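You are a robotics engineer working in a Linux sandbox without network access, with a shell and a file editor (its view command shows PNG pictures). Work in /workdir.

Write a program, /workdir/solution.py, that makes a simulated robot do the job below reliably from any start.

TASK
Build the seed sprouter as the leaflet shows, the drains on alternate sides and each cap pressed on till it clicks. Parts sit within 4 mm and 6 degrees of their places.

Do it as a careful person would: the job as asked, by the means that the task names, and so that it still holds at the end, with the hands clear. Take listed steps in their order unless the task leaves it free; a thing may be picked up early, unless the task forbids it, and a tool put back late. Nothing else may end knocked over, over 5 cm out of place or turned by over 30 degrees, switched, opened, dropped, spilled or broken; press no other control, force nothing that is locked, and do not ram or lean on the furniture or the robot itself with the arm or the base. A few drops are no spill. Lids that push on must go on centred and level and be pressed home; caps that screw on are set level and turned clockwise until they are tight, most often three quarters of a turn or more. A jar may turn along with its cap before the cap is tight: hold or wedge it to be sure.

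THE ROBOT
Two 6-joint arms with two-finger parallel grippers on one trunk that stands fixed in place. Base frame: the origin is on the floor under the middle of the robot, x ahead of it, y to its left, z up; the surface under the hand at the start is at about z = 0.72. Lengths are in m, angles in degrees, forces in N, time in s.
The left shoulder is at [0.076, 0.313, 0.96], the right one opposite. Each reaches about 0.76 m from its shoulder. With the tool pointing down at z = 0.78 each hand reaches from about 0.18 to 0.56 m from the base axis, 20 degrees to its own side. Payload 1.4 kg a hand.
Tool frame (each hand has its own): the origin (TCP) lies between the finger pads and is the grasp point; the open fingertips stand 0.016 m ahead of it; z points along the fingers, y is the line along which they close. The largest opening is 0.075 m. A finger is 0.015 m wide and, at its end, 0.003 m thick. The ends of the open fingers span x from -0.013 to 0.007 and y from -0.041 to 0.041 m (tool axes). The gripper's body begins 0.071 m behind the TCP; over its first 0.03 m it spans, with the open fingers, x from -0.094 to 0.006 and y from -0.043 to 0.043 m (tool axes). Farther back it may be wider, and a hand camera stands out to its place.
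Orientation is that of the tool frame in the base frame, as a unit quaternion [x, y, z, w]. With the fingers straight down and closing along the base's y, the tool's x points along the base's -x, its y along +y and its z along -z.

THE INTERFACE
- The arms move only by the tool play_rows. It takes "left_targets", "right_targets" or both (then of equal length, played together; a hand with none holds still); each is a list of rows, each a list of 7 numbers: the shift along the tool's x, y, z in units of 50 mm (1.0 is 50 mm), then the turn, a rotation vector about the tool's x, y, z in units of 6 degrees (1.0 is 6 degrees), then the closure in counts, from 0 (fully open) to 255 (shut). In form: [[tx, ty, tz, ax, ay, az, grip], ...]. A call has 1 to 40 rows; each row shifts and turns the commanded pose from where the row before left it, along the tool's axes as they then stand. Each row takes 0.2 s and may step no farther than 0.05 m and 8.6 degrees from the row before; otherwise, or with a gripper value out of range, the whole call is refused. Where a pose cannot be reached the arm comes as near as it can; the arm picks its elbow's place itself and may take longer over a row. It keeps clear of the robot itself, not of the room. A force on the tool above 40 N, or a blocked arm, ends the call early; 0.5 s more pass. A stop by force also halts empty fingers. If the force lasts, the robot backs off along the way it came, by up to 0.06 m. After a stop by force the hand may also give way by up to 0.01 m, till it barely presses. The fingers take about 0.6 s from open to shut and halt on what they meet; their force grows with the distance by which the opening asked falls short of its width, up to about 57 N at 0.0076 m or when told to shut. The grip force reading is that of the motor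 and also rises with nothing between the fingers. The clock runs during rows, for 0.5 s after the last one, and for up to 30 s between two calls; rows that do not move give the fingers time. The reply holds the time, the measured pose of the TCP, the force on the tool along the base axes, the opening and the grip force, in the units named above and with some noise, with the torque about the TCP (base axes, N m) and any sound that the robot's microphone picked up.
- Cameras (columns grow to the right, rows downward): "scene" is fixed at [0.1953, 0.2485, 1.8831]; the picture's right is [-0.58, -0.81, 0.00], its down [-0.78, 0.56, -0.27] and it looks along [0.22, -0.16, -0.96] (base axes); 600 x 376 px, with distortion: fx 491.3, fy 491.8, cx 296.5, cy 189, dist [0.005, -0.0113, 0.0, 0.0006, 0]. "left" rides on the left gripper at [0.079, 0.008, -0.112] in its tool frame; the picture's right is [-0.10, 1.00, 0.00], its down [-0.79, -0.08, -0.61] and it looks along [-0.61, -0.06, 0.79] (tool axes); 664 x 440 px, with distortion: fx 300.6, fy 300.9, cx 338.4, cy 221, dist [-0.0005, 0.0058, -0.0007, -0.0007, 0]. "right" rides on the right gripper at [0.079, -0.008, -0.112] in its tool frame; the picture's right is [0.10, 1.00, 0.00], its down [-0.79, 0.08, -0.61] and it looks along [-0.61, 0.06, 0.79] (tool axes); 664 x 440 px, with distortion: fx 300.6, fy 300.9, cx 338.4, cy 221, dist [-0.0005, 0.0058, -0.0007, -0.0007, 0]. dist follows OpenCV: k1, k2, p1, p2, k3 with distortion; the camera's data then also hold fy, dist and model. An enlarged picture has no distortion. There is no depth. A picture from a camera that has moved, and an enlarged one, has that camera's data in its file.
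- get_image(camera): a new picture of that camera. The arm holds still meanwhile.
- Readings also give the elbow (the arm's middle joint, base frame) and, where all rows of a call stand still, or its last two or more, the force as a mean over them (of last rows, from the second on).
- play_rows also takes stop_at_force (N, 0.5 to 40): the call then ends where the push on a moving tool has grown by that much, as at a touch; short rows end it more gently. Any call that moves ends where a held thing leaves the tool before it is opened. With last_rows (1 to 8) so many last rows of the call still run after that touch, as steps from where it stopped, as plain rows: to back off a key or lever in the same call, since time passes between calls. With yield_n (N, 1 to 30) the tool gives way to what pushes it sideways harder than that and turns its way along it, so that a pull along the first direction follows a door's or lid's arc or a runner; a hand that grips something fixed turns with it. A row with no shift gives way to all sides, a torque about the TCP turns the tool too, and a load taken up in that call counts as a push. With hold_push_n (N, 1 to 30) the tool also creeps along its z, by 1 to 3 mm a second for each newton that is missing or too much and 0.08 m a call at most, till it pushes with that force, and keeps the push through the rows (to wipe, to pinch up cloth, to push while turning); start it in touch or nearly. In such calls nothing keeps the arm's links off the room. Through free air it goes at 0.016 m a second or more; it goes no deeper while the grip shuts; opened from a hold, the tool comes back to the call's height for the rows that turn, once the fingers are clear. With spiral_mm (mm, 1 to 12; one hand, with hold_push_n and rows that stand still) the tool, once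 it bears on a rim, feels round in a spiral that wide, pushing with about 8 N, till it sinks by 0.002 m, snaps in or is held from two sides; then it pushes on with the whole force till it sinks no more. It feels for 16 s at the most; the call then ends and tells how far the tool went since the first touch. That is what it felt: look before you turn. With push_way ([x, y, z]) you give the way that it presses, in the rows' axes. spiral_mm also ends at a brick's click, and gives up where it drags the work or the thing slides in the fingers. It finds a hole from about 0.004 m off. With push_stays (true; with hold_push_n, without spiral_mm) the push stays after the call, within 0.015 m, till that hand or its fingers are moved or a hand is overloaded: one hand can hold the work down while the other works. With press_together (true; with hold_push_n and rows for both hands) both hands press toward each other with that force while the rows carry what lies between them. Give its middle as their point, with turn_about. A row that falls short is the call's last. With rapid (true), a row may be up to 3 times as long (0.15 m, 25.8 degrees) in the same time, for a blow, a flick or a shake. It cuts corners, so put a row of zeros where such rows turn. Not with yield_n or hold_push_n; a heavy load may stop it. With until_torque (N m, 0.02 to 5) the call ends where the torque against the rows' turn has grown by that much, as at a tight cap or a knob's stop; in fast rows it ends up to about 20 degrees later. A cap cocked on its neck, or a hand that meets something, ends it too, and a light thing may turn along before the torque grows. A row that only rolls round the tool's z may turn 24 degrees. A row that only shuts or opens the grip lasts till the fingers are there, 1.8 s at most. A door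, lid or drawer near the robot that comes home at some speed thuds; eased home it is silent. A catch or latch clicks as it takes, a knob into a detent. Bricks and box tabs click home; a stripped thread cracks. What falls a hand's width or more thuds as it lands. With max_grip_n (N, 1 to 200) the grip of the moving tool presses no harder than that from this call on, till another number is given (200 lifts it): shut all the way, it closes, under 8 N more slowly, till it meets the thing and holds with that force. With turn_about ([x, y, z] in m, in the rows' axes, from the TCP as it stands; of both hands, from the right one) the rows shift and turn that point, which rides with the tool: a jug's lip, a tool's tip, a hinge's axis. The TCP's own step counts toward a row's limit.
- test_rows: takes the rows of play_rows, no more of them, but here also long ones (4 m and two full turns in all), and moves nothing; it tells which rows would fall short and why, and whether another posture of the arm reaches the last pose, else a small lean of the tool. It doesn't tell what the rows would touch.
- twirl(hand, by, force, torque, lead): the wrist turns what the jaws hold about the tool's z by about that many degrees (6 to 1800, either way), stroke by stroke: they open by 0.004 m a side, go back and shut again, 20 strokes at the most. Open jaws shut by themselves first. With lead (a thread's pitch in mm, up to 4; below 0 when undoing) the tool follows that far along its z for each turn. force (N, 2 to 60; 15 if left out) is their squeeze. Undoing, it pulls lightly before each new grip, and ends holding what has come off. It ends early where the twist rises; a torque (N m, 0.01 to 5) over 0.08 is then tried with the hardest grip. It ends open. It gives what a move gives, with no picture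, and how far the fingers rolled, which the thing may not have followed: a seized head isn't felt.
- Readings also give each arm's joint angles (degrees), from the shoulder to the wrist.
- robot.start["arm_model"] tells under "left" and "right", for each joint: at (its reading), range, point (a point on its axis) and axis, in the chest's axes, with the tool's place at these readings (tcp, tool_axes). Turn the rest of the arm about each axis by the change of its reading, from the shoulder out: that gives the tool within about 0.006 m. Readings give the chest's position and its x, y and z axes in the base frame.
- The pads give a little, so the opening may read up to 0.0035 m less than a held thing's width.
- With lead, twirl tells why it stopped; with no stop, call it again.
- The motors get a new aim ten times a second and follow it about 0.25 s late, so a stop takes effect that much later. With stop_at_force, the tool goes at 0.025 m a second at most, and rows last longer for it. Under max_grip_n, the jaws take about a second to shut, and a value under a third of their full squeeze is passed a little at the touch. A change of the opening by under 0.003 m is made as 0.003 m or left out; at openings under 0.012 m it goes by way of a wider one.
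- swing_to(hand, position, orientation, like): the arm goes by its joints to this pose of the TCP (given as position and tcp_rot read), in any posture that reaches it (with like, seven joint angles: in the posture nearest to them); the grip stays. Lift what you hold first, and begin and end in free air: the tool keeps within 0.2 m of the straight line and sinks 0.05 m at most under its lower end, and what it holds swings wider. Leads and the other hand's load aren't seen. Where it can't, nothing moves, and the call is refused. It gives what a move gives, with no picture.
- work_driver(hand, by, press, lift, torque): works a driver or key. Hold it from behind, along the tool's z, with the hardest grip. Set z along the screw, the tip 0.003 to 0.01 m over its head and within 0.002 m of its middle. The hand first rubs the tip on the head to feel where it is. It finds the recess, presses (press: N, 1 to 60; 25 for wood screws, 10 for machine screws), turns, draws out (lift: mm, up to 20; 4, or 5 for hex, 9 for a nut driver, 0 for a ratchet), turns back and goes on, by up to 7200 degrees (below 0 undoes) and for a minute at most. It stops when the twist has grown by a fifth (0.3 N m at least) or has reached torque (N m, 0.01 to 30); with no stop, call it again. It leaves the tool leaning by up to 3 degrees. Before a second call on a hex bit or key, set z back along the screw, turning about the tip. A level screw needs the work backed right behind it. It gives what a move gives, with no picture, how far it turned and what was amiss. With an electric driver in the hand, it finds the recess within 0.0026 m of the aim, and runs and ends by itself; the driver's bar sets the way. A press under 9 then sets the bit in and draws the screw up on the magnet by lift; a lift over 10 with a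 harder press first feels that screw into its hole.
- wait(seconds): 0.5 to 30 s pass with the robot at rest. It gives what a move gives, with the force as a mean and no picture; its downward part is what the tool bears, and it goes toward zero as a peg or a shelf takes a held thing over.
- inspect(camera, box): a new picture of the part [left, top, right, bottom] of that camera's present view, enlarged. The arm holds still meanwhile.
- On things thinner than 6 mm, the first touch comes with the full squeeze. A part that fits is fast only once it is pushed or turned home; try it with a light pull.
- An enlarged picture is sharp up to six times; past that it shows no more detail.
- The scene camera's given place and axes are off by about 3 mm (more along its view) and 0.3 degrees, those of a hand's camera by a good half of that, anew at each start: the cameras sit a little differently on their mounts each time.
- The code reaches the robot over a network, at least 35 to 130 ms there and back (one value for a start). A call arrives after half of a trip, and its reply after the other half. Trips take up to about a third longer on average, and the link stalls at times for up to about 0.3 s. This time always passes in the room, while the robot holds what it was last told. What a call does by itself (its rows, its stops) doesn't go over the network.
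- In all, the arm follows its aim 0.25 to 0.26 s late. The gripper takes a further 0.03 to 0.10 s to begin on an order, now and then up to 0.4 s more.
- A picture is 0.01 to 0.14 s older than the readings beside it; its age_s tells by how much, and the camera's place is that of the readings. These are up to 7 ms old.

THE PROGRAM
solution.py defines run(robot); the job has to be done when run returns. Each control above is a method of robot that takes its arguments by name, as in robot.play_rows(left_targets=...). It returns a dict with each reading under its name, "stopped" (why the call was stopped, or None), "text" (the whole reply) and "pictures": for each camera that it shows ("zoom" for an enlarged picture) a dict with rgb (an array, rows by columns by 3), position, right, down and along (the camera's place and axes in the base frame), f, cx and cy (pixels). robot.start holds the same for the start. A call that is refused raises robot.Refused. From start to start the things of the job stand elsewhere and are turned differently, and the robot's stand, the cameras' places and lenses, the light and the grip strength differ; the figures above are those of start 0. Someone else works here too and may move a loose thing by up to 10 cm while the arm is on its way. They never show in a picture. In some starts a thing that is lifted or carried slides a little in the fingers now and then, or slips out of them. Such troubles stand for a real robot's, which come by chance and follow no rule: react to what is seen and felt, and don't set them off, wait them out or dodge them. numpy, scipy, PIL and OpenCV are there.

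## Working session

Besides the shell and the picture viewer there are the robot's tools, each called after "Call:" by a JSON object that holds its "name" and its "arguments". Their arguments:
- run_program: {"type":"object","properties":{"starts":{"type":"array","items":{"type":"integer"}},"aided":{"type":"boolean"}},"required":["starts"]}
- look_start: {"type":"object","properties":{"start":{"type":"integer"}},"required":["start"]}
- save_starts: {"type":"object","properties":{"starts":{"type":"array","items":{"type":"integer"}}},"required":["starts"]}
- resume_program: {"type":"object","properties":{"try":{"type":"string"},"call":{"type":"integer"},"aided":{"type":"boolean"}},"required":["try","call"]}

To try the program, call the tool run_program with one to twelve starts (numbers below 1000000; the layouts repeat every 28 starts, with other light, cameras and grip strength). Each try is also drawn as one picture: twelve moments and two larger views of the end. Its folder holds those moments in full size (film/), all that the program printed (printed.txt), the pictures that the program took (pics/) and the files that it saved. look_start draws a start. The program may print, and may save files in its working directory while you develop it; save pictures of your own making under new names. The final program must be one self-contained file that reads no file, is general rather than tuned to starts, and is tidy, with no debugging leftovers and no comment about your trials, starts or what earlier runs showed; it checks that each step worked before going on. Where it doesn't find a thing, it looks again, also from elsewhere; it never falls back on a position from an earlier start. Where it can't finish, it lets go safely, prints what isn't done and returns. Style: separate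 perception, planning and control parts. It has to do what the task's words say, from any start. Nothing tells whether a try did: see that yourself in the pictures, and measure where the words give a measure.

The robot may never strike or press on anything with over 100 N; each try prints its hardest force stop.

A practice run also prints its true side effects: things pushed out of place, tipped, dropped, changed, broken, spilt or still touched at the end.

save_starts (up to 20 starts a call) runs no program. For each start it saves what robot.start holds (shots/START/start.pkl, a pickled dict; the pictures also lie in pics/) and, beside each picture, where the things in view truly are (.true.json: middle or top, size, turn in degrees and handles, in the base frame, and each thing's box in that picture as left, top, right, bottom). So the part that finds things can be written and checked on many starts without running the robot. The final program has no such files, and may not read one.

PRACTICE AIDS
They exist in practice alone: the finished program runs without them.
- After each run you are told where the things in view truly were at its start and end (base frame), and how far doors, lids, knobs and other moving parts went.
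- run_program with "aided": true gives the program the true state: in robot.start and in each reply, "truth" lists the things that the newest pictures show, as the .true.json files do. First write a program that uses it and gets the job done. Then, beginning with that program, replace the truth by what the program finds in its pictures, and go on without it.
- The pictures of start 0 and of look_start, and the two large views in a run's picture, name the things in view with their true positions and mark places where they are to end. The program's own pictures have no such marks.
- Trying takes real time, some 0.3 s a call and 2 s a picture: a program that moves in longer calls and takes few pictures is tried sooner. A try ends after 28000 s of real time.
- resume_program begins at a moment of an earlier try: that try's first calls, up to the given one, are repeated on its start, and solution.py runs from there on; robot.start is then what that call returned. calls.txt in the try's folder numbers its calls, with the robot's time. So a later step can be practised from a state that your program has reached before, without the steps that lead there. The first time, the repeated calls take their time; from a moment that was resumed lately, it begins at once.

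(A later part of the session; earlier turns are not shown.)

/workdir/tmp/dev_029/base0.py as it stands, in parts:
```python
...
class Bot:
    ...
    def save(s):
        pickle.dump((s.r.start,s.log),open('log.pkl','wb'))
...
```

```bash
cd /workdir && cat dev/p4_world.py
```

```text
class Part:
    """One part. Its frame is in the base frame, or in the tool frame while a hand holds it."""

    def __init__(self, shape, frame, states):
        self.shape, self.frame, self.states = shape, frame, states
        self.hand, self.built = None, False
        self.picked_at = frame[:3, 3]


def arm_doubt():
    """The covariance of an arm's joint offsets and of its base's step.

    The wrist's offsets are the large ones. Each comes with a step of the base that makes up for
    it at the fingertips, as long as these point down.
    """
    ways = np.diag(np.r_[np.array([0.3, 0.5, 0.6, 4.0, 1.8, 2.6]) * DEG, np.array([3, 2.5, 3]) * MM, np.array([0.3, 0.5, 0.15]) * DEG])
    ways[6:9, 3:6] = np.array([[15.8, 0, 0], [0, 2.3, -1.5], [-2.6, 0, 0]]) * MM
    ways[0, 4] = 0.5 * DEG
    return ways @ ways.T


class World:
    """A Kalman filter over the parts' poses and over how far the hands and cameras are from their readings.

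    An arm's error is made of offsets of its joints, a step of its base, and a sway of the tool that
    fades and is drawn anew as the arm moves. Each camera sits a little off its given mount.
    """

    SAG = np.r_[0, 0.8 * DEG, np.zeros(6), -2 * MM, 0, -0.8 * DEG, 0]
    SWAY = spread(1.3 * MM, 0.35 * DEG)
    SWAY_FADES = 45 * DEG
    PINCHED = spread((MM, 0.3 * MM, MM), (0.5 * DEG, DEG, 0.5 * DEG))
    FIT_FLAW = spread(0.25 * MM, 0.15 * DEG)
    FIT_TRUST = 0.3

    def __init__(self, start):
        self.doubt = np.zeros((0, 0))
        self.arm_states = {hand: self._grow(block_diag(arm_doubt(), self.SWAY)) for hand in HANDS}
        self.mount_states = {hand: self._grow(spread(1.5 * MM, 0.2 * DEG)) for hand in HANDS}
        self.mount_states["scene"] = self._grow(spread(4 * MM, 0.3 * DEG))
        self.error = np.zeros(len(self.doubt))
        for hand in HANDS:
            self.error[self.arm_states[hand][:12]] = self.SAG
        self.parts, self.read, self.opening, self.force = [], {}, {}, {}
        self.note(start)
        self.lens = {camera: Picture(data, camera) for camera, data in start["pictures"].items()}
        self.given_mount = {camera: inverse(self.read.get(camera, pose())) @ lens.read_pose for camera, lens in self.lens.items()}

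    def _grow(self, doubt):
        self.doubt = block_diag(self.doubt, doubt) if len(self.doubt) else doubt
        return np.arange(len(self.doubt) - len(doubt), len(self.doubt))

    def _remap(self, states, rows, noise):
        """Replaces these states by linear combinations of all states, plus noise."""
        change = np.eye(len(self.doubt))
        change[states] = rows
        self.doubt = change @ self.doubt @ change.T
        self.doubt[np.ix_(states, states)] += noise

    def _rows(self, states, block):
        rows = np.zeros((6, len(self.doubt)))
        rows[:, states] = block
        return rows

    def note(self, reply):
        """Takes in the readings of a reply."""
        self.time = reply["time_s"]
        for hand in HANDS:
            read = pose(Rotation.from_quat(reply[hand + "_tcp_rot"]).as_matrix(), reply[hand + "_position"])
            moved = length(self.joints(hand) - ARMS[hand].solve(read)) if hand in self.read else 0.0
            if moved > 0.3 * DEG:
                kept, sway = math.exp(-moved / self.SWAY_FADES), self.arm_states[hand][12:]
                self.error[sway] *= kept
                self._remap(sway, self._rows(sway, kept * np.eye(6)), (1 - kept ** 2) * self.SWAY)
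            self.read[hand], self.opening[hand] = read, reply[hand + "_opening"]
            self.force[hand] = np.array(reply[hand + "_force"])

    def joints(self, hand):
        return ARMS[hand].solve(self.read[hand])

    def _arm_error(self, hand):
        """The joints' offsets, and the frames that act before and after the arm's model."""
        offsets, footing, sway = self.error[self.arm_states[hand]].reshape(3, 6)
        base = pose(None, ARMS[hand].base)
        return offsets, nudged(base, footing) @ inverse(base), nudged(pose(), sway)

    def tools_at(self, hand, joints):
        """Where the tool truly is at these readings of the joints."""
        offsets, before, after = self._arm_error(hand)
        return before @ ARMS[hand].chain(joints + offsets)[0] @ after

    def links_at(self, hand, joints):
        """Where the balls that cover the links truly are at these readings of the joints."""
        offsets, before, _ = self._arm_error(hand)
        return apply(before, ARMS[hand].balls(joints + offsets))

    def joints_for(self, hand, tools):
        """The readings of the joints at which the tool is truly at these poses."""
        offsets, before, after = self._arm_error(hand)
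        return ARMS[hand].solve(inverse(before) @ tools @ inverse(after)) - offsets

    def reading_for(self, hand, tool):
        """The reading of the tool's pose at which it is truly at this one."""
        return ARMS[hand].chain(self.joints_for(hand, tool))[0]

    def tool(self, hand):
        return self.tools_at(hand, self.joints(hand))

    def mount(self, camera):
        return nudged(self.given_mount[camera], self.error[self.mount_states[camera]])

    def _carrier(self, camera):
        return self.tool(camera) if camera in HANDS else pose()

    def camera_pose(self, camera):
        return self._carrier(camera) @ self.mount(camera)

    def frame(self, part):
        return self.tool(part.hand) @ part.frame if part.hand else part.frame

    def bodies(self, without=()):
        return [(part.shape, self.frame(part)) for part in self.parts if part not in without]

    def loose(self, shape=None):
        return [part for part in self.parts if not part.built and not part.hand and shape in (None, part.shape)]

    def held(self, hand):
        return next((part for part in self.parts if part.hand == hand), None)

    def dish(self):
        return next(part for part in self.parts if part.shape is DISH)

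    def summit(self):
        """The stack's top layer, or None before it is begun."""
        layers = [part for part in self.parts if part.built and part.shape in (DISH, LID, *TRAYS)]
        return max(layers, key=lambda part: part.frame[2, 3], default=None)

    def levels(self):
        """The heights at which a fallen part may rest: the table, and the floors and rims of loose parts and of the stack."""
        feet = [TABLE] + [part.frame[2, 3] for part in [self.summit()] if part]
        return [TABLE] + [foot + height * MM for foot in feet for height in (FLOOR, RIM)]

    def slots(self):
        """The frames at which a divider may stand: in the holder's empty slots, and in the top seed tray."""
        frames = [part.frame @ upright(slot * MM, 0, 8 * MM) for part in self.loose() if part.shape in HOLDERS
                  for slot in HOLDER_SLOTS if slot not in part.shape.slots]
        return frames + [part.frame @ upright(0, 0, FLOOR * MM) for part in [self.summit()] if part and part.shape is SEED_TRAY]

    def lengthwise(self, divider, slack):
        """The slack made wider along a divider's length, or made nil that way if it stands between the top tray's walls."""
        way, tray = np.r_[divider.frame[:3, 1], 0, 0, 0], self.summit()
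        if tray and length((self.frame(divider) - tray.frame)[:3, 3] - FLOOR * MM * UP) < 28 * MM and divider.shape is DIVIDER:
            across = np.eye(6) - np.outer(way, way)
            return across @ slack @ across
        return slack + np.outer(way, way) * (7 * MM) ** 2

    def mask(self, picture, tools=None):
        """Marks what the arms hide in the picture, where they are or with their tools at the given poses."""
        for hand in HANDS:
            tool = (tools or {}).get(hand, self.tool(hand))
            picture.hide([apply(tool, hull) for hull in gripper_hulls(self.opening[hand])],
                         (1.5 if hand == picture.camera else 2) * MM)
            if hand != picture.camera:
                picture.hide(link_hulls(self.links_at(hand, self.joints_for(hand, tool))), (10 if picture.camera in HANDS else 32) * MM)
        return picture

    def view(self, camera):
        """What the camera should show now."""
        return self.mask(self.lens[camera].moved(self.camera_pose(camera)))

    def adopt(self, camera, data):
        """Makes a picture of a camera's reply."""
        picture = Picture(data, camera)
        if camera in HANDS:
            self.read[camera] = picture.read_pose @ inverse(self.given_mount[camera])
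        picture.pose = self.camera_pose(camera)
        return self.mask(picture)

    def _tool_rows(self, hand, point):
        """How the states move a point that rides on a hand."""
        arm, tool = ARMS[hand], self.tool(hand)
        by_joints = arm.jacobian(self.joints(hand) + self._arm_error(hand)[0])
        at_tool = np.hstack([by_joints, lever(arm.base, tool[:3, 3]), axes_of(tool)])
        return self._rows(self.arm_states[hand], lever(tool[:3, 3], point) @ at_tool)

    def _camera_rows(self, camera, point):
        """How the states move a point that rides on a camera."""
        rows = self._rows(self.mount_states[camera], lever(self.camera_pose(camera)[:3, 3], point) @ axes_of(self._carrier(camera)))
        return rows + self._tool_rows(camera, point) if camera in HANDS else rows

    def _part_rows(self, part):
        if not part.hand:
            return self._rows(part.states, np.eye(6))
        return self._rows(part.states, axes_of(self.tool(part.hand))) + self._tool_rows(part.hand, self.frame(part)[:3, 3])

    def _seen_rows(self, camera, part):
        return self._part_rows(part) - self._camera_rows(camera, self.frame(part)[:3, 3])

    def camera_doubt(self, camera, point):
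        rows = self._camera_rows(camera, point)
        return rows @ self.doubt @ rows.T

    def seen_doubt(self, camera, part, slack=None):
        """The covariance of the part's pose as this camera sees it, were it loosened by the slack."""
        rows = self._seen_rows(camera, part)
        doubt = rows @ self.doubt @ rows.T + self.FIT_FLAW
        return doubt if slack is None else doubt + rows[:, part.states] @ slack @ rows[:, part.states].T

    def vagueness(self, camera, part):
        """How far, in the least known direction, the part may be from where this camera expects it."""
        return math.sqrt(np.linalg.eigvalsh(self.seen_doubt(camera, part)[:3, :3])[-1])

    def absorb(self, picture, part, fit):
        """Corrects all states by a fit of this part in this picture, in two rounds since the first step may be long."""
        total = np.zeros(len(self.doubt))
        for _ in range(2):
            moved = self.camera_pose(picture.camera) @ inverse(picture.pose)
            rows, turn = self._seen_rows(picture.camera, part), axes_of(moved)
            information = self.FIT_TRUST * turn @ fit.information @ turn.T
            pull = self.FIT_TRUST * turn @ fit.pull + information @ (step_between(self.frame(part), moved @ fit.guess) + rows @ total)
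            gain = self.doubt @ rows.T @ np.linalg.inv(np.eye(6) + information @ self.seen_doubt(picture.camera, part))
            change, total = gain @ pull - total, gain @ pull
            self.error += change[:len(self.error)]
            for other in self.parts:
                other.frame = nudged(other.frame, change[other.states])
        self.doubt -= gain @ information @ rows @ self.doubt
        self.doubt = (self.doubt + self.doubt.T) / 2
        picture.pose = self.camera_pose(picture.camera)

    def add(self, shape, frame, doubt):
        self.parts.append(Part(shape, frame, self._grow(doubt)))
        return self.parts[-1]

    def loosen(self, part, doubt, fellows=()):
        """The part may have moved by this much, and these others along with it."""
        states = np.unique([each.states for each in (part, *fellows)])
        self.doubt[np.ix_(states, states)] += np.tile(doubt, (len(states) // 6,) * 2)

    def reset(self, part, frame, doubt):
        """Forgets what was known of the part's pose."""
        part.frame = frame
        self._remap(part.states, 0.0, doubt)

    def hand_over(self, part, hand):
        """From now on the part rides on this hand, or with None stands in the room, where it is now."""
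        frame, rows = self.frame(part), self._part_rows(part)
        if hand:
            part.picked_at = frame[:3, 3]
            rows = axes_of(self.tool(hand)).T @ (rows - self._tool_rows(hand, frame[:3, 3]))
            frame = inverse(self.tool(hand)) @ frame
        part.hand, part.frame = hand, frame
        self._remap(part.states, rows, 0.0)

    def pinch(self, part, hand, grasp):
        """The hand has shut on the part near this grasp, and so has centred it and laid it flat to the pads."""
        self.hand_over(part, hand)
        ideal = inverse(grasp)
        spin = np.outer(ideal[:3, 2], ideal[:3, 2]) * (part.shape is LID)
        to_part = lever(PADS, ideal[:3, 3])
        kept = to_part @ block_diag(np.diag([1.0, 0.0, 1.0]), np.diag([0.0, 1.0, 0.0]) + spin) @ np.linalg.inv(to_part)
        part.frame = nudged(ideal, kept @ step_between(ideal, part.frame))
        noise = self.PINCHED + block_diag(np.zeros((3, 3)), spin * (2 * DEG) ** 2)
        self._remap(part.states, self._rows(part.states, kept), to_part @ noise @ to_part.T)


def slide(part, scale=1.0):
    """How far a held part may have slid between the pads."""
    to_part = lever(PADS, part.frame[:3, 3])
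    return to_part @ spread((3 * MM, 0.3 * MM, 3 * MM), (0.4 * DEG, 5 * DEG, 0.4 * DEG)) @ to_part.T * scale ** 2


def on_table(shape, shift, turn):
    """The doubt about a part that stands level, if it may be shifted and turned by this much."""
    return spread((shift, shift, 0.15 * MM), (0.1 * DEG, 0.1 * DEG, turn if shape.period else 0.1 * DEG))


def nudge(part):
    """How far a part may have been pushed, or if it is held, have slid."""
    if part.hand:
        return slide(part)
    return spread(3 * MM, 2 * DEG) if tilt_of(part.frame) > 3 * DEG else on_table(part.shape, 3 * MM, 2 * DEG)


def shown_share(picture, shape, frame, others=()):
    """The share of the part's main edges, of those facing the camera, that the picture should show."""
    eye = apply(inverse(frame), picture.eye)
    points, _, kinds = shape.edges(eye)
    facing = (kinds[~shape.hides(points, eye)] == MAIN).sum()
    return (visible_edges(picture, shape, frame, others)[2] == MAIN).sum() / max(facing, 1)


class Eyes:
    """Takes pictures, finds parts in them and keeps the world up to date."""

    FEWEST, FEWEST_TO_MOVE = 16, 36
    SURE = 0.62
    ASKEW = spread(3 * MM, (4 * DEG, 4 * DEG, DEG))

    def __init__(self, robot, world):
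        self.robot, self.world = robot, world

    def picture(self, camera):
        return self.world.adopt(camera, self.robot.get_image(camera=camera)["pictures"][camera])

    def close_up(self, camera, points, margin):
        """An enlarged picture round these points, as far as they are in view."""
        view = self.world.view(camera)
        size = np.array([view.width, view.height], float)
        pixels = view.project(points)
        pad = margin * view.focal[0] / length(points.mean(0) - view.eye)
        low, high = np.clip(pixels.min(0) - pad, 0, size), np.clip(pixels.max(0) + pad, 0, size)
        half = size / 2 * np.clip(((high - low) / size).max(), 1 / 6, 1)
        if half[0] > 0.45 * size[0]:
            return self.picture(camera)
        middle = np.clip((low + high) / 2, half, size - half)
        box = [int(round(value)) for value in np.r_[middle - half, middle + half]]
        return self.world.adopt(camera, self.robot.inspect(camera=camera, box=box)["pictures"]["zoom"])

    def fit(self, picture, part, slack=None, least=0.5):
        """Fits a known part. Tells whether it was there, or None if the picture leaves that open.

        Slack is how far the part may have been displaced; it counts only if the picture speaks for it.
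        With less than the least share of its main edges found, the part is not there.
        """
        world = self.world
        frame, others = world.frame(part), world.bodies(without=[part])
        fit = fit_widely(picture, part.shape, frame, 2 * world.seen_doubt(picture.camera, part), others)
        fewest = self.FEWEST if part.shape in CAPS else self.FEWEST_TO_MOVE
        if slack is not None and fit.seen >= fewest and fit.score < 0.9:
            slack = world.lengthwise(part, slack) if part.shape in DIVIDERS else slack
            wider = fit_widely(picture, part.shape, frame, 2 * world.seen_doubt(picture.camera, part, slack), others)
            if wider.seen >= fewest and wider.main >= self.SURE and wider.score > fit.score + 0.08:
                world.loosen(part, slack)
                fit = wider
        if fit.seen >= self.FEWEST and fit.main >= self.SURE:
            world.absorb(picture, part, fit)
            return True
        barred = part.shape in CAPS and not part.hand and shown_share(picture, part.shape, frame, others) < 0.6
        return None if fit.seen < fewest or fit.main >= least or barred else False

    def look(self, camera, part, slack=None, least=0.5):
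        """Measures the part in an enlarged picture. Tells what fit tells."""
        world = self.world
        points, _, kinds = visible_edges(world.view(camera), part.shape, world.frame(part), world.bodies(without=[part]))
        if (kinds == MAIN).sum() < self.FEWEST:
            return None
        sway = np.sqrt(np.diag(world.seen_doubt(camera, part, slack))[:3]).max()
        return self.fit(self.close_up(camera, points, 5 * MM + 2.5 * sway), part, slack, least)

    def compare(self, camera, part, base):
        """Measures a held part and the base under it in one picture, the better shown first. Tells what fit tells of each."""
        world, slacks = self.world, {part: slide(part), base: nudge(base)}
        picture = self.close_up(camera, np.vstack([apply(world.frame(each), each.shape.corners) for each in slacks]), 8 * MM)
        order = sorted(slacks, key=lambda each: -shown_share(picture, each.shape, world.frame(each), world.bodies(without=[each])))
        found = {each: self.fit(picture, each, slacks[each]) for each in order}
        return found[part], found[base]

    def follow(self, camera, top):
        """Seeks the stack's top part round its last place, and moves all built parts with it. Tells whether it was found."""
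        world, picture = self.world, self.picture(camera)
        stack = [part for part in world.parts if part.built or part is top]
        height = FLOOR * MM if top.shape is LID else top.shape.size[2]
        for _, frame in TopView(picture, top.frame[2, 3] + height).rectangles(64 * MM, 64 * MM, 8):
            turn = wrap(yaw_of(frame) - yaw_of(top.frame), 90 * DEG)
            guess = upright(*frame[:2, 3], top.frame[2, 3], yaw_of(top.frame) + turn)
            fit = fit_edges(picture, top.shape, guess, spread(5 * MM, (DEG, DEG, 3 * DEG)), world.bodies(without=stack))
            if length((guess - top.frame)[:3, 3]) < 0.14 and fit.seen >= 60 and fit.main > 0.75 and fit.minor > 0.45:
                change = levelled(fit.frame, 0.0) @ inverse(levelled(top.frame, 0.0))
                for part in stack:
                    part.frame = change @ part.frame
                    world.loosen(part, nudge(part))
                return True
        return False

    def in_view(self, camera, part):
        """Whether the camera should see enough of a standing part to tell if it is there."""
        return self._well_shown(self.world.view(camera), part.shape, part.frame, [part], 0.4)

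    def scan(self, camera, wanted, fallen=False):
        """Looks over all that the camera shows for the wanted shapes. Adds the parts that it finds, and gives their shapes.

        Known parts come first, since they tell where the camera truly is. Fallen parts may lie any
        way round, and on other parts.
        """
        world, view, found = self.world, self.world.view(camera), []
        known = [part for part in world.parts if part.shape not in CAPS and self._well_shown(view, part.shape, world.frame(part), [part])]
        for part in sorted(known, key=lambda part: length(world.frame(part)[:3, 3] - view.eye))[:2]:
            self.look(camera, part)
        picture, levels = self.picture(camera), world.levels() if fallen else [TABLE]
        masks, shapes = colour_masks(picture), {FLAT_DIVIDER if shape is DIVIDER else shape for shape in wanted}
        sightings = [Sighting(DIVIDER, picture.project(slot[:3, 3]), slot[2, 3], 0.0, yaw_of(slot)) for slot in world.slots()]
        if FLAT_DIVIDER in shapes:
            sightings += streak_sightings(picture, masks, [part.frame for part in world.loose() + [world.summit()] if part and part.shape in TRAYS])
        for sighting in sightings + rectangle_sightings(picture, masks, shapes, levels) + cap_sightings(picture, masks, shapes, levels):
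            shape = kind_of(sighting.shape)
            if found.count(shape) < wanted.count(shape) and self._confirm(picture, sighting, fallen):
                found.append(shape)
        return found

    def _well_shown(self, picture, shape, frame, without=(), share=0.62):
        way = frame[:3, 3] - picture.eye
        return -way[2] > 0.42 * length(way) and shown_share(picture, shape, frame, self.world.bodies(without)) > share

    def _confirm(self, picture, sighting, fallen):
        """Checks a sighting, first in its own picture and then in an enlarged one, and adds the part."""
        world, shape, others = self.world, sighting.shape, self.world.bodies()
        picture.pose = world.camera_pose(picture.camera)
        guesses = [sighting.frame(picture)] + [sighting.frame(picture, turn) for turn in mishap_turns(shape) if fallen]
        place = guesses[0][:3, 3]
        unsure, ray = world.camera_doubt(picture.camera, place), (place - picture.eye) / (place - picture.eye)[2]
        if self._taken(shape, guesses[0], math.sqrt(unsure[0, 0] + unsure[1, 1])) or not self._well_shown(picture, shape, guesses[0]):
            return False
        doubt = 2 * block_diag(np.outer(ray, ray) * (unsure[2, 2] + (sighting.level > TABLE) * (1.5 * MM) ** 2), unsure[3:5, 3:5], 0.0)
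        doubt += spread((4 * MM, 4 * MM, 0.5 * MM), (0.2 * DEG, 0.2 * DEG, 3 * DEG))
        if shape not in CAPS:
            rough = self._best_fit(picture, shape, guesses, doubt, fallen)
            if not rough or rough.main < 0.45 + 0.15 * fallen:
                return False
            doubt += (tilt_of(rough.frame) > 2 * DEG) * self.ASKEW
            guesses, doubt = [rough.frame], np.linalg.inv(0.03 * rough.information + np.linalg.inv(doubt))
        close = self.close_up(picture.camera, apply(guesses[0], shape.corners), 10 * MM)
        fit = self._best_fit(close, shape, guesses, doubt, fallen)
        if fit and shape in TRAYS:
            fit = fit_drain(close, shape, fit.frame, others)
        if not fit or not convincing(close, shape, fit, others, fallen):
            return False
        if fallen and (fit.frame[2, 3] > TABLE + 4 * MM or tilt_of(fit.frame) > 3 * DEG):
            part = world.add(shape, fit.frame, spread((60 * MM, 60 * MM, 4 * MM), (4 * DEG, 4 * DEG, 20 * DEG)))
        else:
            part = world.add(shape, levelled(fit.frame, TABLE), on_table(shape, 60 * MM, 20 * DEG))
        world.absorb(close, part, fit)
        return True

    def _best_fit(self, picture, shape, guesses, doubt, fallen):
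        """The best fit from these guesses that leaves the part in a possible place, or None. Later guesses have to fit clearly better."""
        best, bound = None, 0.0
        for index, guess in enumerate(guesses):
            if bound < 0.93 and (not fallen or self._rests(shape, guess, 8 * MM)):
                wide = doubt + bool(index) * (spread(MM, (0, 0, 10 * DEG)) if shape in CAPS else self.ASKEW)
                fit = fit_widely(picture, shape, guess, wide, self.world.bodies()) if shape in DIVIDERS \
                    else fit_edges(picture, shape, guess, wide, self.world.bodies())
                score = fit.score + 0.07 * (not index)
                if score > bound and not self._taken(shape, fit.frame) and (not fallen or self._rests(shape, fit.frame, 3 * MM)):
                    best, bound = fit, score
        return best

    def _taken(self, shape, frame, doubt=0.0):
        """Whether a known part of the same kind or size is at this place."""
        for other, other_frame in self.world.bodies():
            apart = apply(other_frame, other.middle) - apply(frame, shape.middle)
            alike = other is shape or min(other.size[:2].min(), shape.size[:2].min()) > 100 * MM
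            if alike and abs(apart[2]) < max(0.3 * (shape.size[2] + other.size[2]), 8 * MM) \
                    and length(apart[:2]) < 0.3 * (shape.size[0] + other.size[0]) + (2 * doubt if other is shape else 0):
                return True
        return False

    def _rests(self, shape, frame, leeway):
        """Whether a part could rest there, give or take the leeway: something bears it, and it goes through nothing."""
        if shape is DIVIDER:
            return tilt_of(frame) < 16 * DEG
        bodies = self.world.bodies()
        heights = np.linspace(leeway + 2 * MM, -leeway - 2 * MM - shape.points[:, 2].min(), 8)
        touches = gaps(apply(frame, shape.points) + heights[:, None, None] * UP, bodies) < 1.5 * MM
        core = shape.middle + (shape.points - shape.middle) * np.clip(1 - 4 * leeway / shape.size, 0.3, 1)
        return (touches.any(0) & ~touches[0]).any() and gaps(apply(frame, core) + leeway * UP, bodies).min() > 0
```

```bash
cd /workdir && cat dev/fits.py | head -40; cat dev/trace.py | head -120; python3 - <<'E'
from PIL import Image
import glob
fs=[f for f in sorted(glob.glob('runs/030_start92/pics/*.png')) if 'zoom' not in f][:16]
print(fs)
ims=[Image.open(f).convert('RGB').resize((400,265)) for f in fs]
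w,h=ims[0].size
M=Image.new('RGB',(4*w,4*h))
for i,im in enumerate(ims): M.paste(im,((i%4)*w,(i//4)*h))
M.save('tmp/a.png')
E
```

```text
import zlib
BY={s.name:s for s in (FLAT_DIVIDER,SEED_TRAY,WATER_TRAY,DISH,LID,DIVIDER,SIPHON_CAP,VENT_CAP)}
def shp(n,slots): return holder_shape(tuple(slots)) if slots is not None else BY[n]
class Rec: pass
def records(run):
    d=f'/workdir/runs/{run}'; out=[]; cache={}
    for n,cam,P,hid,name,slots,guess,doubt,frame,others,*full in pickle.loads(zlib.decompress(open(d+'/fits.bin','rb').read())):
        r=Rec(); r.n,r.cam,r.P,r.hid,r.shape,r.guess,r.doubt,r.frame,r.dir=n,cam,P,hid,shp(name,slots),guess,doubt,frame,d
        r.full=bool(full and full[0]); r.others=[(shp(a,b),F) for a,b,F in others]; out.append(r)
    return out
@functools.lru_cache(None)
def files_of(d):
    calls=[int(l.split()[0]) for l in open(d+'/calls.txt') if l.split()[-1] in ('get_image','inspect')]
    fs=sorted((f for f in glob.glob(d+'/pics/*.png') if not os.path.basename(f).startswith('000')),key=lambda f:int(os.path.basename(f).split('_')[0]))
    return dict(zip(calls,fs))
def picture_of(r):
    F=files_of(r.dir); n=r.n
    if getattr(r,'full',False):
        while n not in F or 'zoom' in F[n]: n-=1
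    f=F[n]; d=json.load(open(f[:-4]+'.json')); d['rgb']=cv2.imread(f)[:,:,::-1].copy(); p=Picture(d,r.cam)
    p.pose=r.P; p.hidden=np.unpackbits(r.hid).reshape(p.hidden.shape); return p
def label(im,t): cv2.putText(im,t,(4,18),0,0.6,(0,0,0),3); cv2.putText(im,t,(4,18),0,0.6,(255,255,255),1); return im


# ---- dev tracing ----
import pickle, time, traceback, os
_T=open('trace.txt','w'); _S={'n':0,'t':0.0,'truth':{},'job':None}
def log(*a): print('%4d %6.1f'%(_S['n'],_S['t']),*a,file=_T,flush=True)
def fmt(step): return '[%s|%s]'%(' '.join('%.1f'%x for x in step[:3]/MM),' '.join('%.1f'%x for x in step[3:]/DEG))
def where(F): return '(%.0f,%.0f,%.1f y%.1f t%.1f)'%(F[0,3]/MM,F[1,3]/MM,(F[2,3]-TABLE)/MM,yaw_of(F)/DEG,tilt_of(F)/DEG)
class _Spy:
    def __init__(s,r): s._r=r; s.start=r.start; s.Refused=r.Refused
    def __getattr__(s,name):
        f=getattr(s._r,name)
        def g(**k):
            r=f(**k); _S['n']+=1; _S['t']=r.get('time_s',_S['t'])
            if 'truth' in r: _S['truth']=r['truth']
            if name=='play_rows':
                _S.setdefault('plays',[]).append((_S['n'],k,{a:b for a,b in r.items() if a not in ('pictures','text','truth')}))
                h='left' if 'left_targets' in k else 'right'; rows=np.array(k[h+'_targets']); o={a:b for a,b in k.items() if not a.endswith('_targets')}
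                log('   play',h[0],len(rows),'d=%.1f'%(np.linalg.norm(rows[:,:3].sum(0))*50),'g%d'%rows[-1,6],'(%.1f %.1f %.1f)'%tuple((np.array(r[h+'_position'])-TABLE*UP)/MM),'F',r[h+'_force'],'o=%.1f'%(r[h+'_opening']/MM),o or '',r['stopped'] or '')
                extra=[l for l in r['text'].split('\n') if not l.startswith(('left_','right_','chest','time_s')) and 'joints allow' not in l]
                if any(extra): log('   TEXT',' / '.join(extra)[:600])
            return r
        return g
_fit0=fit_edges
def fit_edges(picture,shape,guess,doubt,others=()):
    f=_fit0(picture,shape,guess,doubt,others)
    log('     fit',picture.camera[0],'x%.1f'%(picture.focal[0]/(491 if picture.camera=='scene' else 300)),shape.name,'n%d m%.2f %.2f r%.2f s%.2f'%(f.seen,f.main,f.minor,f.rings,f.score),fmt(step_between(guess,f.frame)),'sd',fmt(np.sqrt(np.diag(doubt))))
    _S.setdefault('fits',[]).append((_S['n'],picture.camera,picture.pose.copy(),np.packbits(picture.hidden),shape.name,getattr(shape,'slots',None),guess.copy(),doubt.copy(),f.frame.copy(),[(o.name,getattr(o,'slots',None),F.copy()) for o,F in others],bool(picture.lens.any())))
    return f
def _safe(f,*a,**k):
    try: log(f(*a,**k))
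    except Exception as e: log('TRACE ERROR',repr(e))
def _wrap(cls,name,before=None,after=None):
    if not hasattr(cls,name): return
    f=getattr(cls,name)
    def g(self,*a,**k):
        if before: _safe(before,self,*a,**k)
        r=f(self,*a,**k)
        if after: _safe(after,self,r,*a,**k)
        return r
    setattr(cls,name,g)
def _true(part):
    T=_S['truth']; T=T.get('things',T) if isinstance(T,dict) else T
    if isinstance(T,dict): T=sum(T.values(),[])
    T=[t for t in T if part.shape.name.split()[-1]==t['name'].split()[-1]]
    if not T: return ''
    m=apply(part.frame,part.shape.middle); t=min(T,key=lambda t:length(m-t['centre']))
    return 'err %s true t%s'%(np.round((m-t['centre'])/MM).astype(int),t.get('tilt'))
def _rel(j,part,seat): return fmt(j.miss(part,seat))
_wrap(World,'add',after=lambda w,r,*a,**k:'ADD %s %s %s'%(r.shape.name,where(r.frame),_true(r)))
_wrap(Handler,'take',before=lambda j,s,c:'TAKE %s %s %s lean %.0f cost %.1f %s'%(s.shape.name,where(j.world.frame(s.part)@s.offset),c.hand,math.acos(-c.grasp[2,2])/DEG,c.cost,'' if c.seat.base else 'RELAY'),
      after=lambda j,r,s,c:' held off plan %s'%fmt(step_between(inverse(c.grasp),r.frame)))
_wrap(Planner,'meeting',after=lambda P,r,p,s:'MEETING none' if r is None else 'MEETING giver %s %s taker cost %.1f'%(where(r[0]),np.round(P.world.joints_for(p.hand,r[0])/DEG),r[2].cost))
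_wrap(Job,'make_room',before=lambda j,p,r:'MAKE ROOM %s %.2f'%(np.round(p,2),r))
_wrap(World,'vagueness',after=lambda w,r,c,p:'  vague %s %.1f'%(p.shape.name,r/MM))
_wrap(Scout,'forget',before=lambda S,p:'FORGET %s %s'%(p.shape.name,where(S.world.frame(p))))
_wrap(Handler,'set_down',before=lambda j,p,s:'SET DOWN %s %s'%(p.shape.name,where(s.frame)))
_wrap(Handler,'drag',before=lambda j,p,c:'DRAG %s %s %s lean %.0f cost %.1f to %s'%(p.shape.name,where(p.frame),c.hand,math.acos(-c.grasp[2,2])/DEG,c.cost,where(c.seat.frame)))
_wrap(Handler,'install',before=lambda j,p,s:'INSTALL %s on %s'%(p.shape.name,where(s.base.frame)),after=lambda j,r,p,s:'DONE %s rel %s at %s'%(p.shape.name,_rel(j,p,s),where(p.frame)))
_wrap(Handler,'bring',before=lambda j,p,s,h,*a,**k:'  bring to %.1f from %s'%(h/MM,_rel(j,p,s)))
_wrap(Handler,'lower',before=lambda j,p,s,*a:'  LOWER from %s in hand %s'%(_rel(j,p,s),where(p.frame)),after=lambda j,r,p,s,*a:'  lowered %s lag %.1f'%(_rel(j,p,s),j.motion.lag(p.hand)/MM))
_wrap(Handler,'press',after=lambda j,r,h:'  PRESSED clicked %s'%(j.motion.clicked))
_wrap(Handler,'let_go',before=lambda j,p,s,*a,**k:'  let go at %s'%_rel(j,p,s))
_wrap(Motion,'push',after=lambda m,r,h,R,f:'  pushed %.1f F %s drift %s'%(f,m.world.force[h],fmt(step_between(R[-1],m.world.read[h]))))
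_wrap(World,'loosen',before=lambda w,p,d,*a:'     loosen %s %.1f'%(p.shape.name,math.sqrt(np.diag(d)[:3].max())/MM))
_wrap(Scout,'survey',after=lambda j,r:'SURVEY missing %s errors %s\n'%([s.name for s in j.missing],[np.round(j.world.error[j.world.arm_states[h][:6]]/DEG,1) for h in HANDS])+'\n'.join('      %s %s'%(p.shape.name,where(p.frame)) for p in j.world.parts))
_wrap(Planner,'lookout',after=lambda P,r,h,p,s:'  lookout none' if r is None else '  lookout %s'%np.round(((r@P.world.mount(h))[:3,3]-s.frame[:3,3])/MM))
def _toff(j,b):
    T=_S['truth']; T=T.get('things',T) if isinstance(T,dict) else T
    if isinstance(T,dict): T=sum(T.values(),[])
    for t in T:
        if t['name']=='white drip dish': _S['dish']=t
    return 'base %s dish %s'%(_true(b),_true(j.world.dish()))
_wrap(Job,'tick_off',before=lambda j,p:'  tick %s'%p.shape.name)
_off=lambda j,b:np.round((b.frame-[q for q in j.world.parts if q.shape is DISH][0].frame)[:2,3]/MM,1)
_wrap(Handler,'plumb',before=lambda j,h,b,w:'  plumb from %s'%_off(j,b),after=lambda j,r,h,b,w:'  PLUMB %s %s'%(_off(j,b),_toff(j,b)))
_wrap(Motion,'inch',before=lambda m,h,s:'   inch %s lag %.1f'%(np.round(s/MM,1),m.lag(h)/MM))
_wrap(Job,'run',after=lambda j,r:'END stack '+' '.join('%s(%.1f,%.1f)'%(p.shape.name[:4],*((p.frame-[q for q in j.world.parts if q.shape is DISH][0].frame)[:2,3]/MM)) for p in j.stack))
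_mi=Mishap.__init__
def _mish(self,*a): _mi(self,*a); log('MISHAP',*a)
Mishap.__init__=_mish
_run0=run
def run(robot):
    t0=time.process_time()
    try: _run0(_Spy(robot))
    except BaseException: log(traceback.format_exc()); raise
    finally:
        import zlib
        open('plays.bin','wb').write(zlib.compress(pickle.dumps((_S.get('plays',[]),{a:b for a,b in robot.start.items() if a not in ('pictures','text','truth')}))))
        open('fits.bin','wb').write(zlib.compress(pickle.dumps(_S.get('fits',[])))); log('END cpu %.0f'%(time.process_time()-t0))
['runs/030_start92/pics/000_left.png', 'runs/030_start92/pics/000_right.png', 'runs/030_start92/pics/000_scene.png', 'runs/030_start92/pics/006_scene.png', 'runs/030_start92/pics/010_left.png', 'runs/030_start92/pics/021_left.png', 'runs/030_start92/pics/031_left.png', 'runs/030_start92/pics/034_left.png', 'runs/030_start92/pics/039_left.png', 'runs/030_start92/pics/043_left.png', 'runs/030_start92/pics/049_right.png', 'runs/030_start92/pics/054_right.png', 'runs/030_start92/pics/058_right.png', 'runs/030_start92/pics/063_right.png', 'runs/030_start92/pics/087_left.png', 'runs/030_start92/pics/089_right.png']
```

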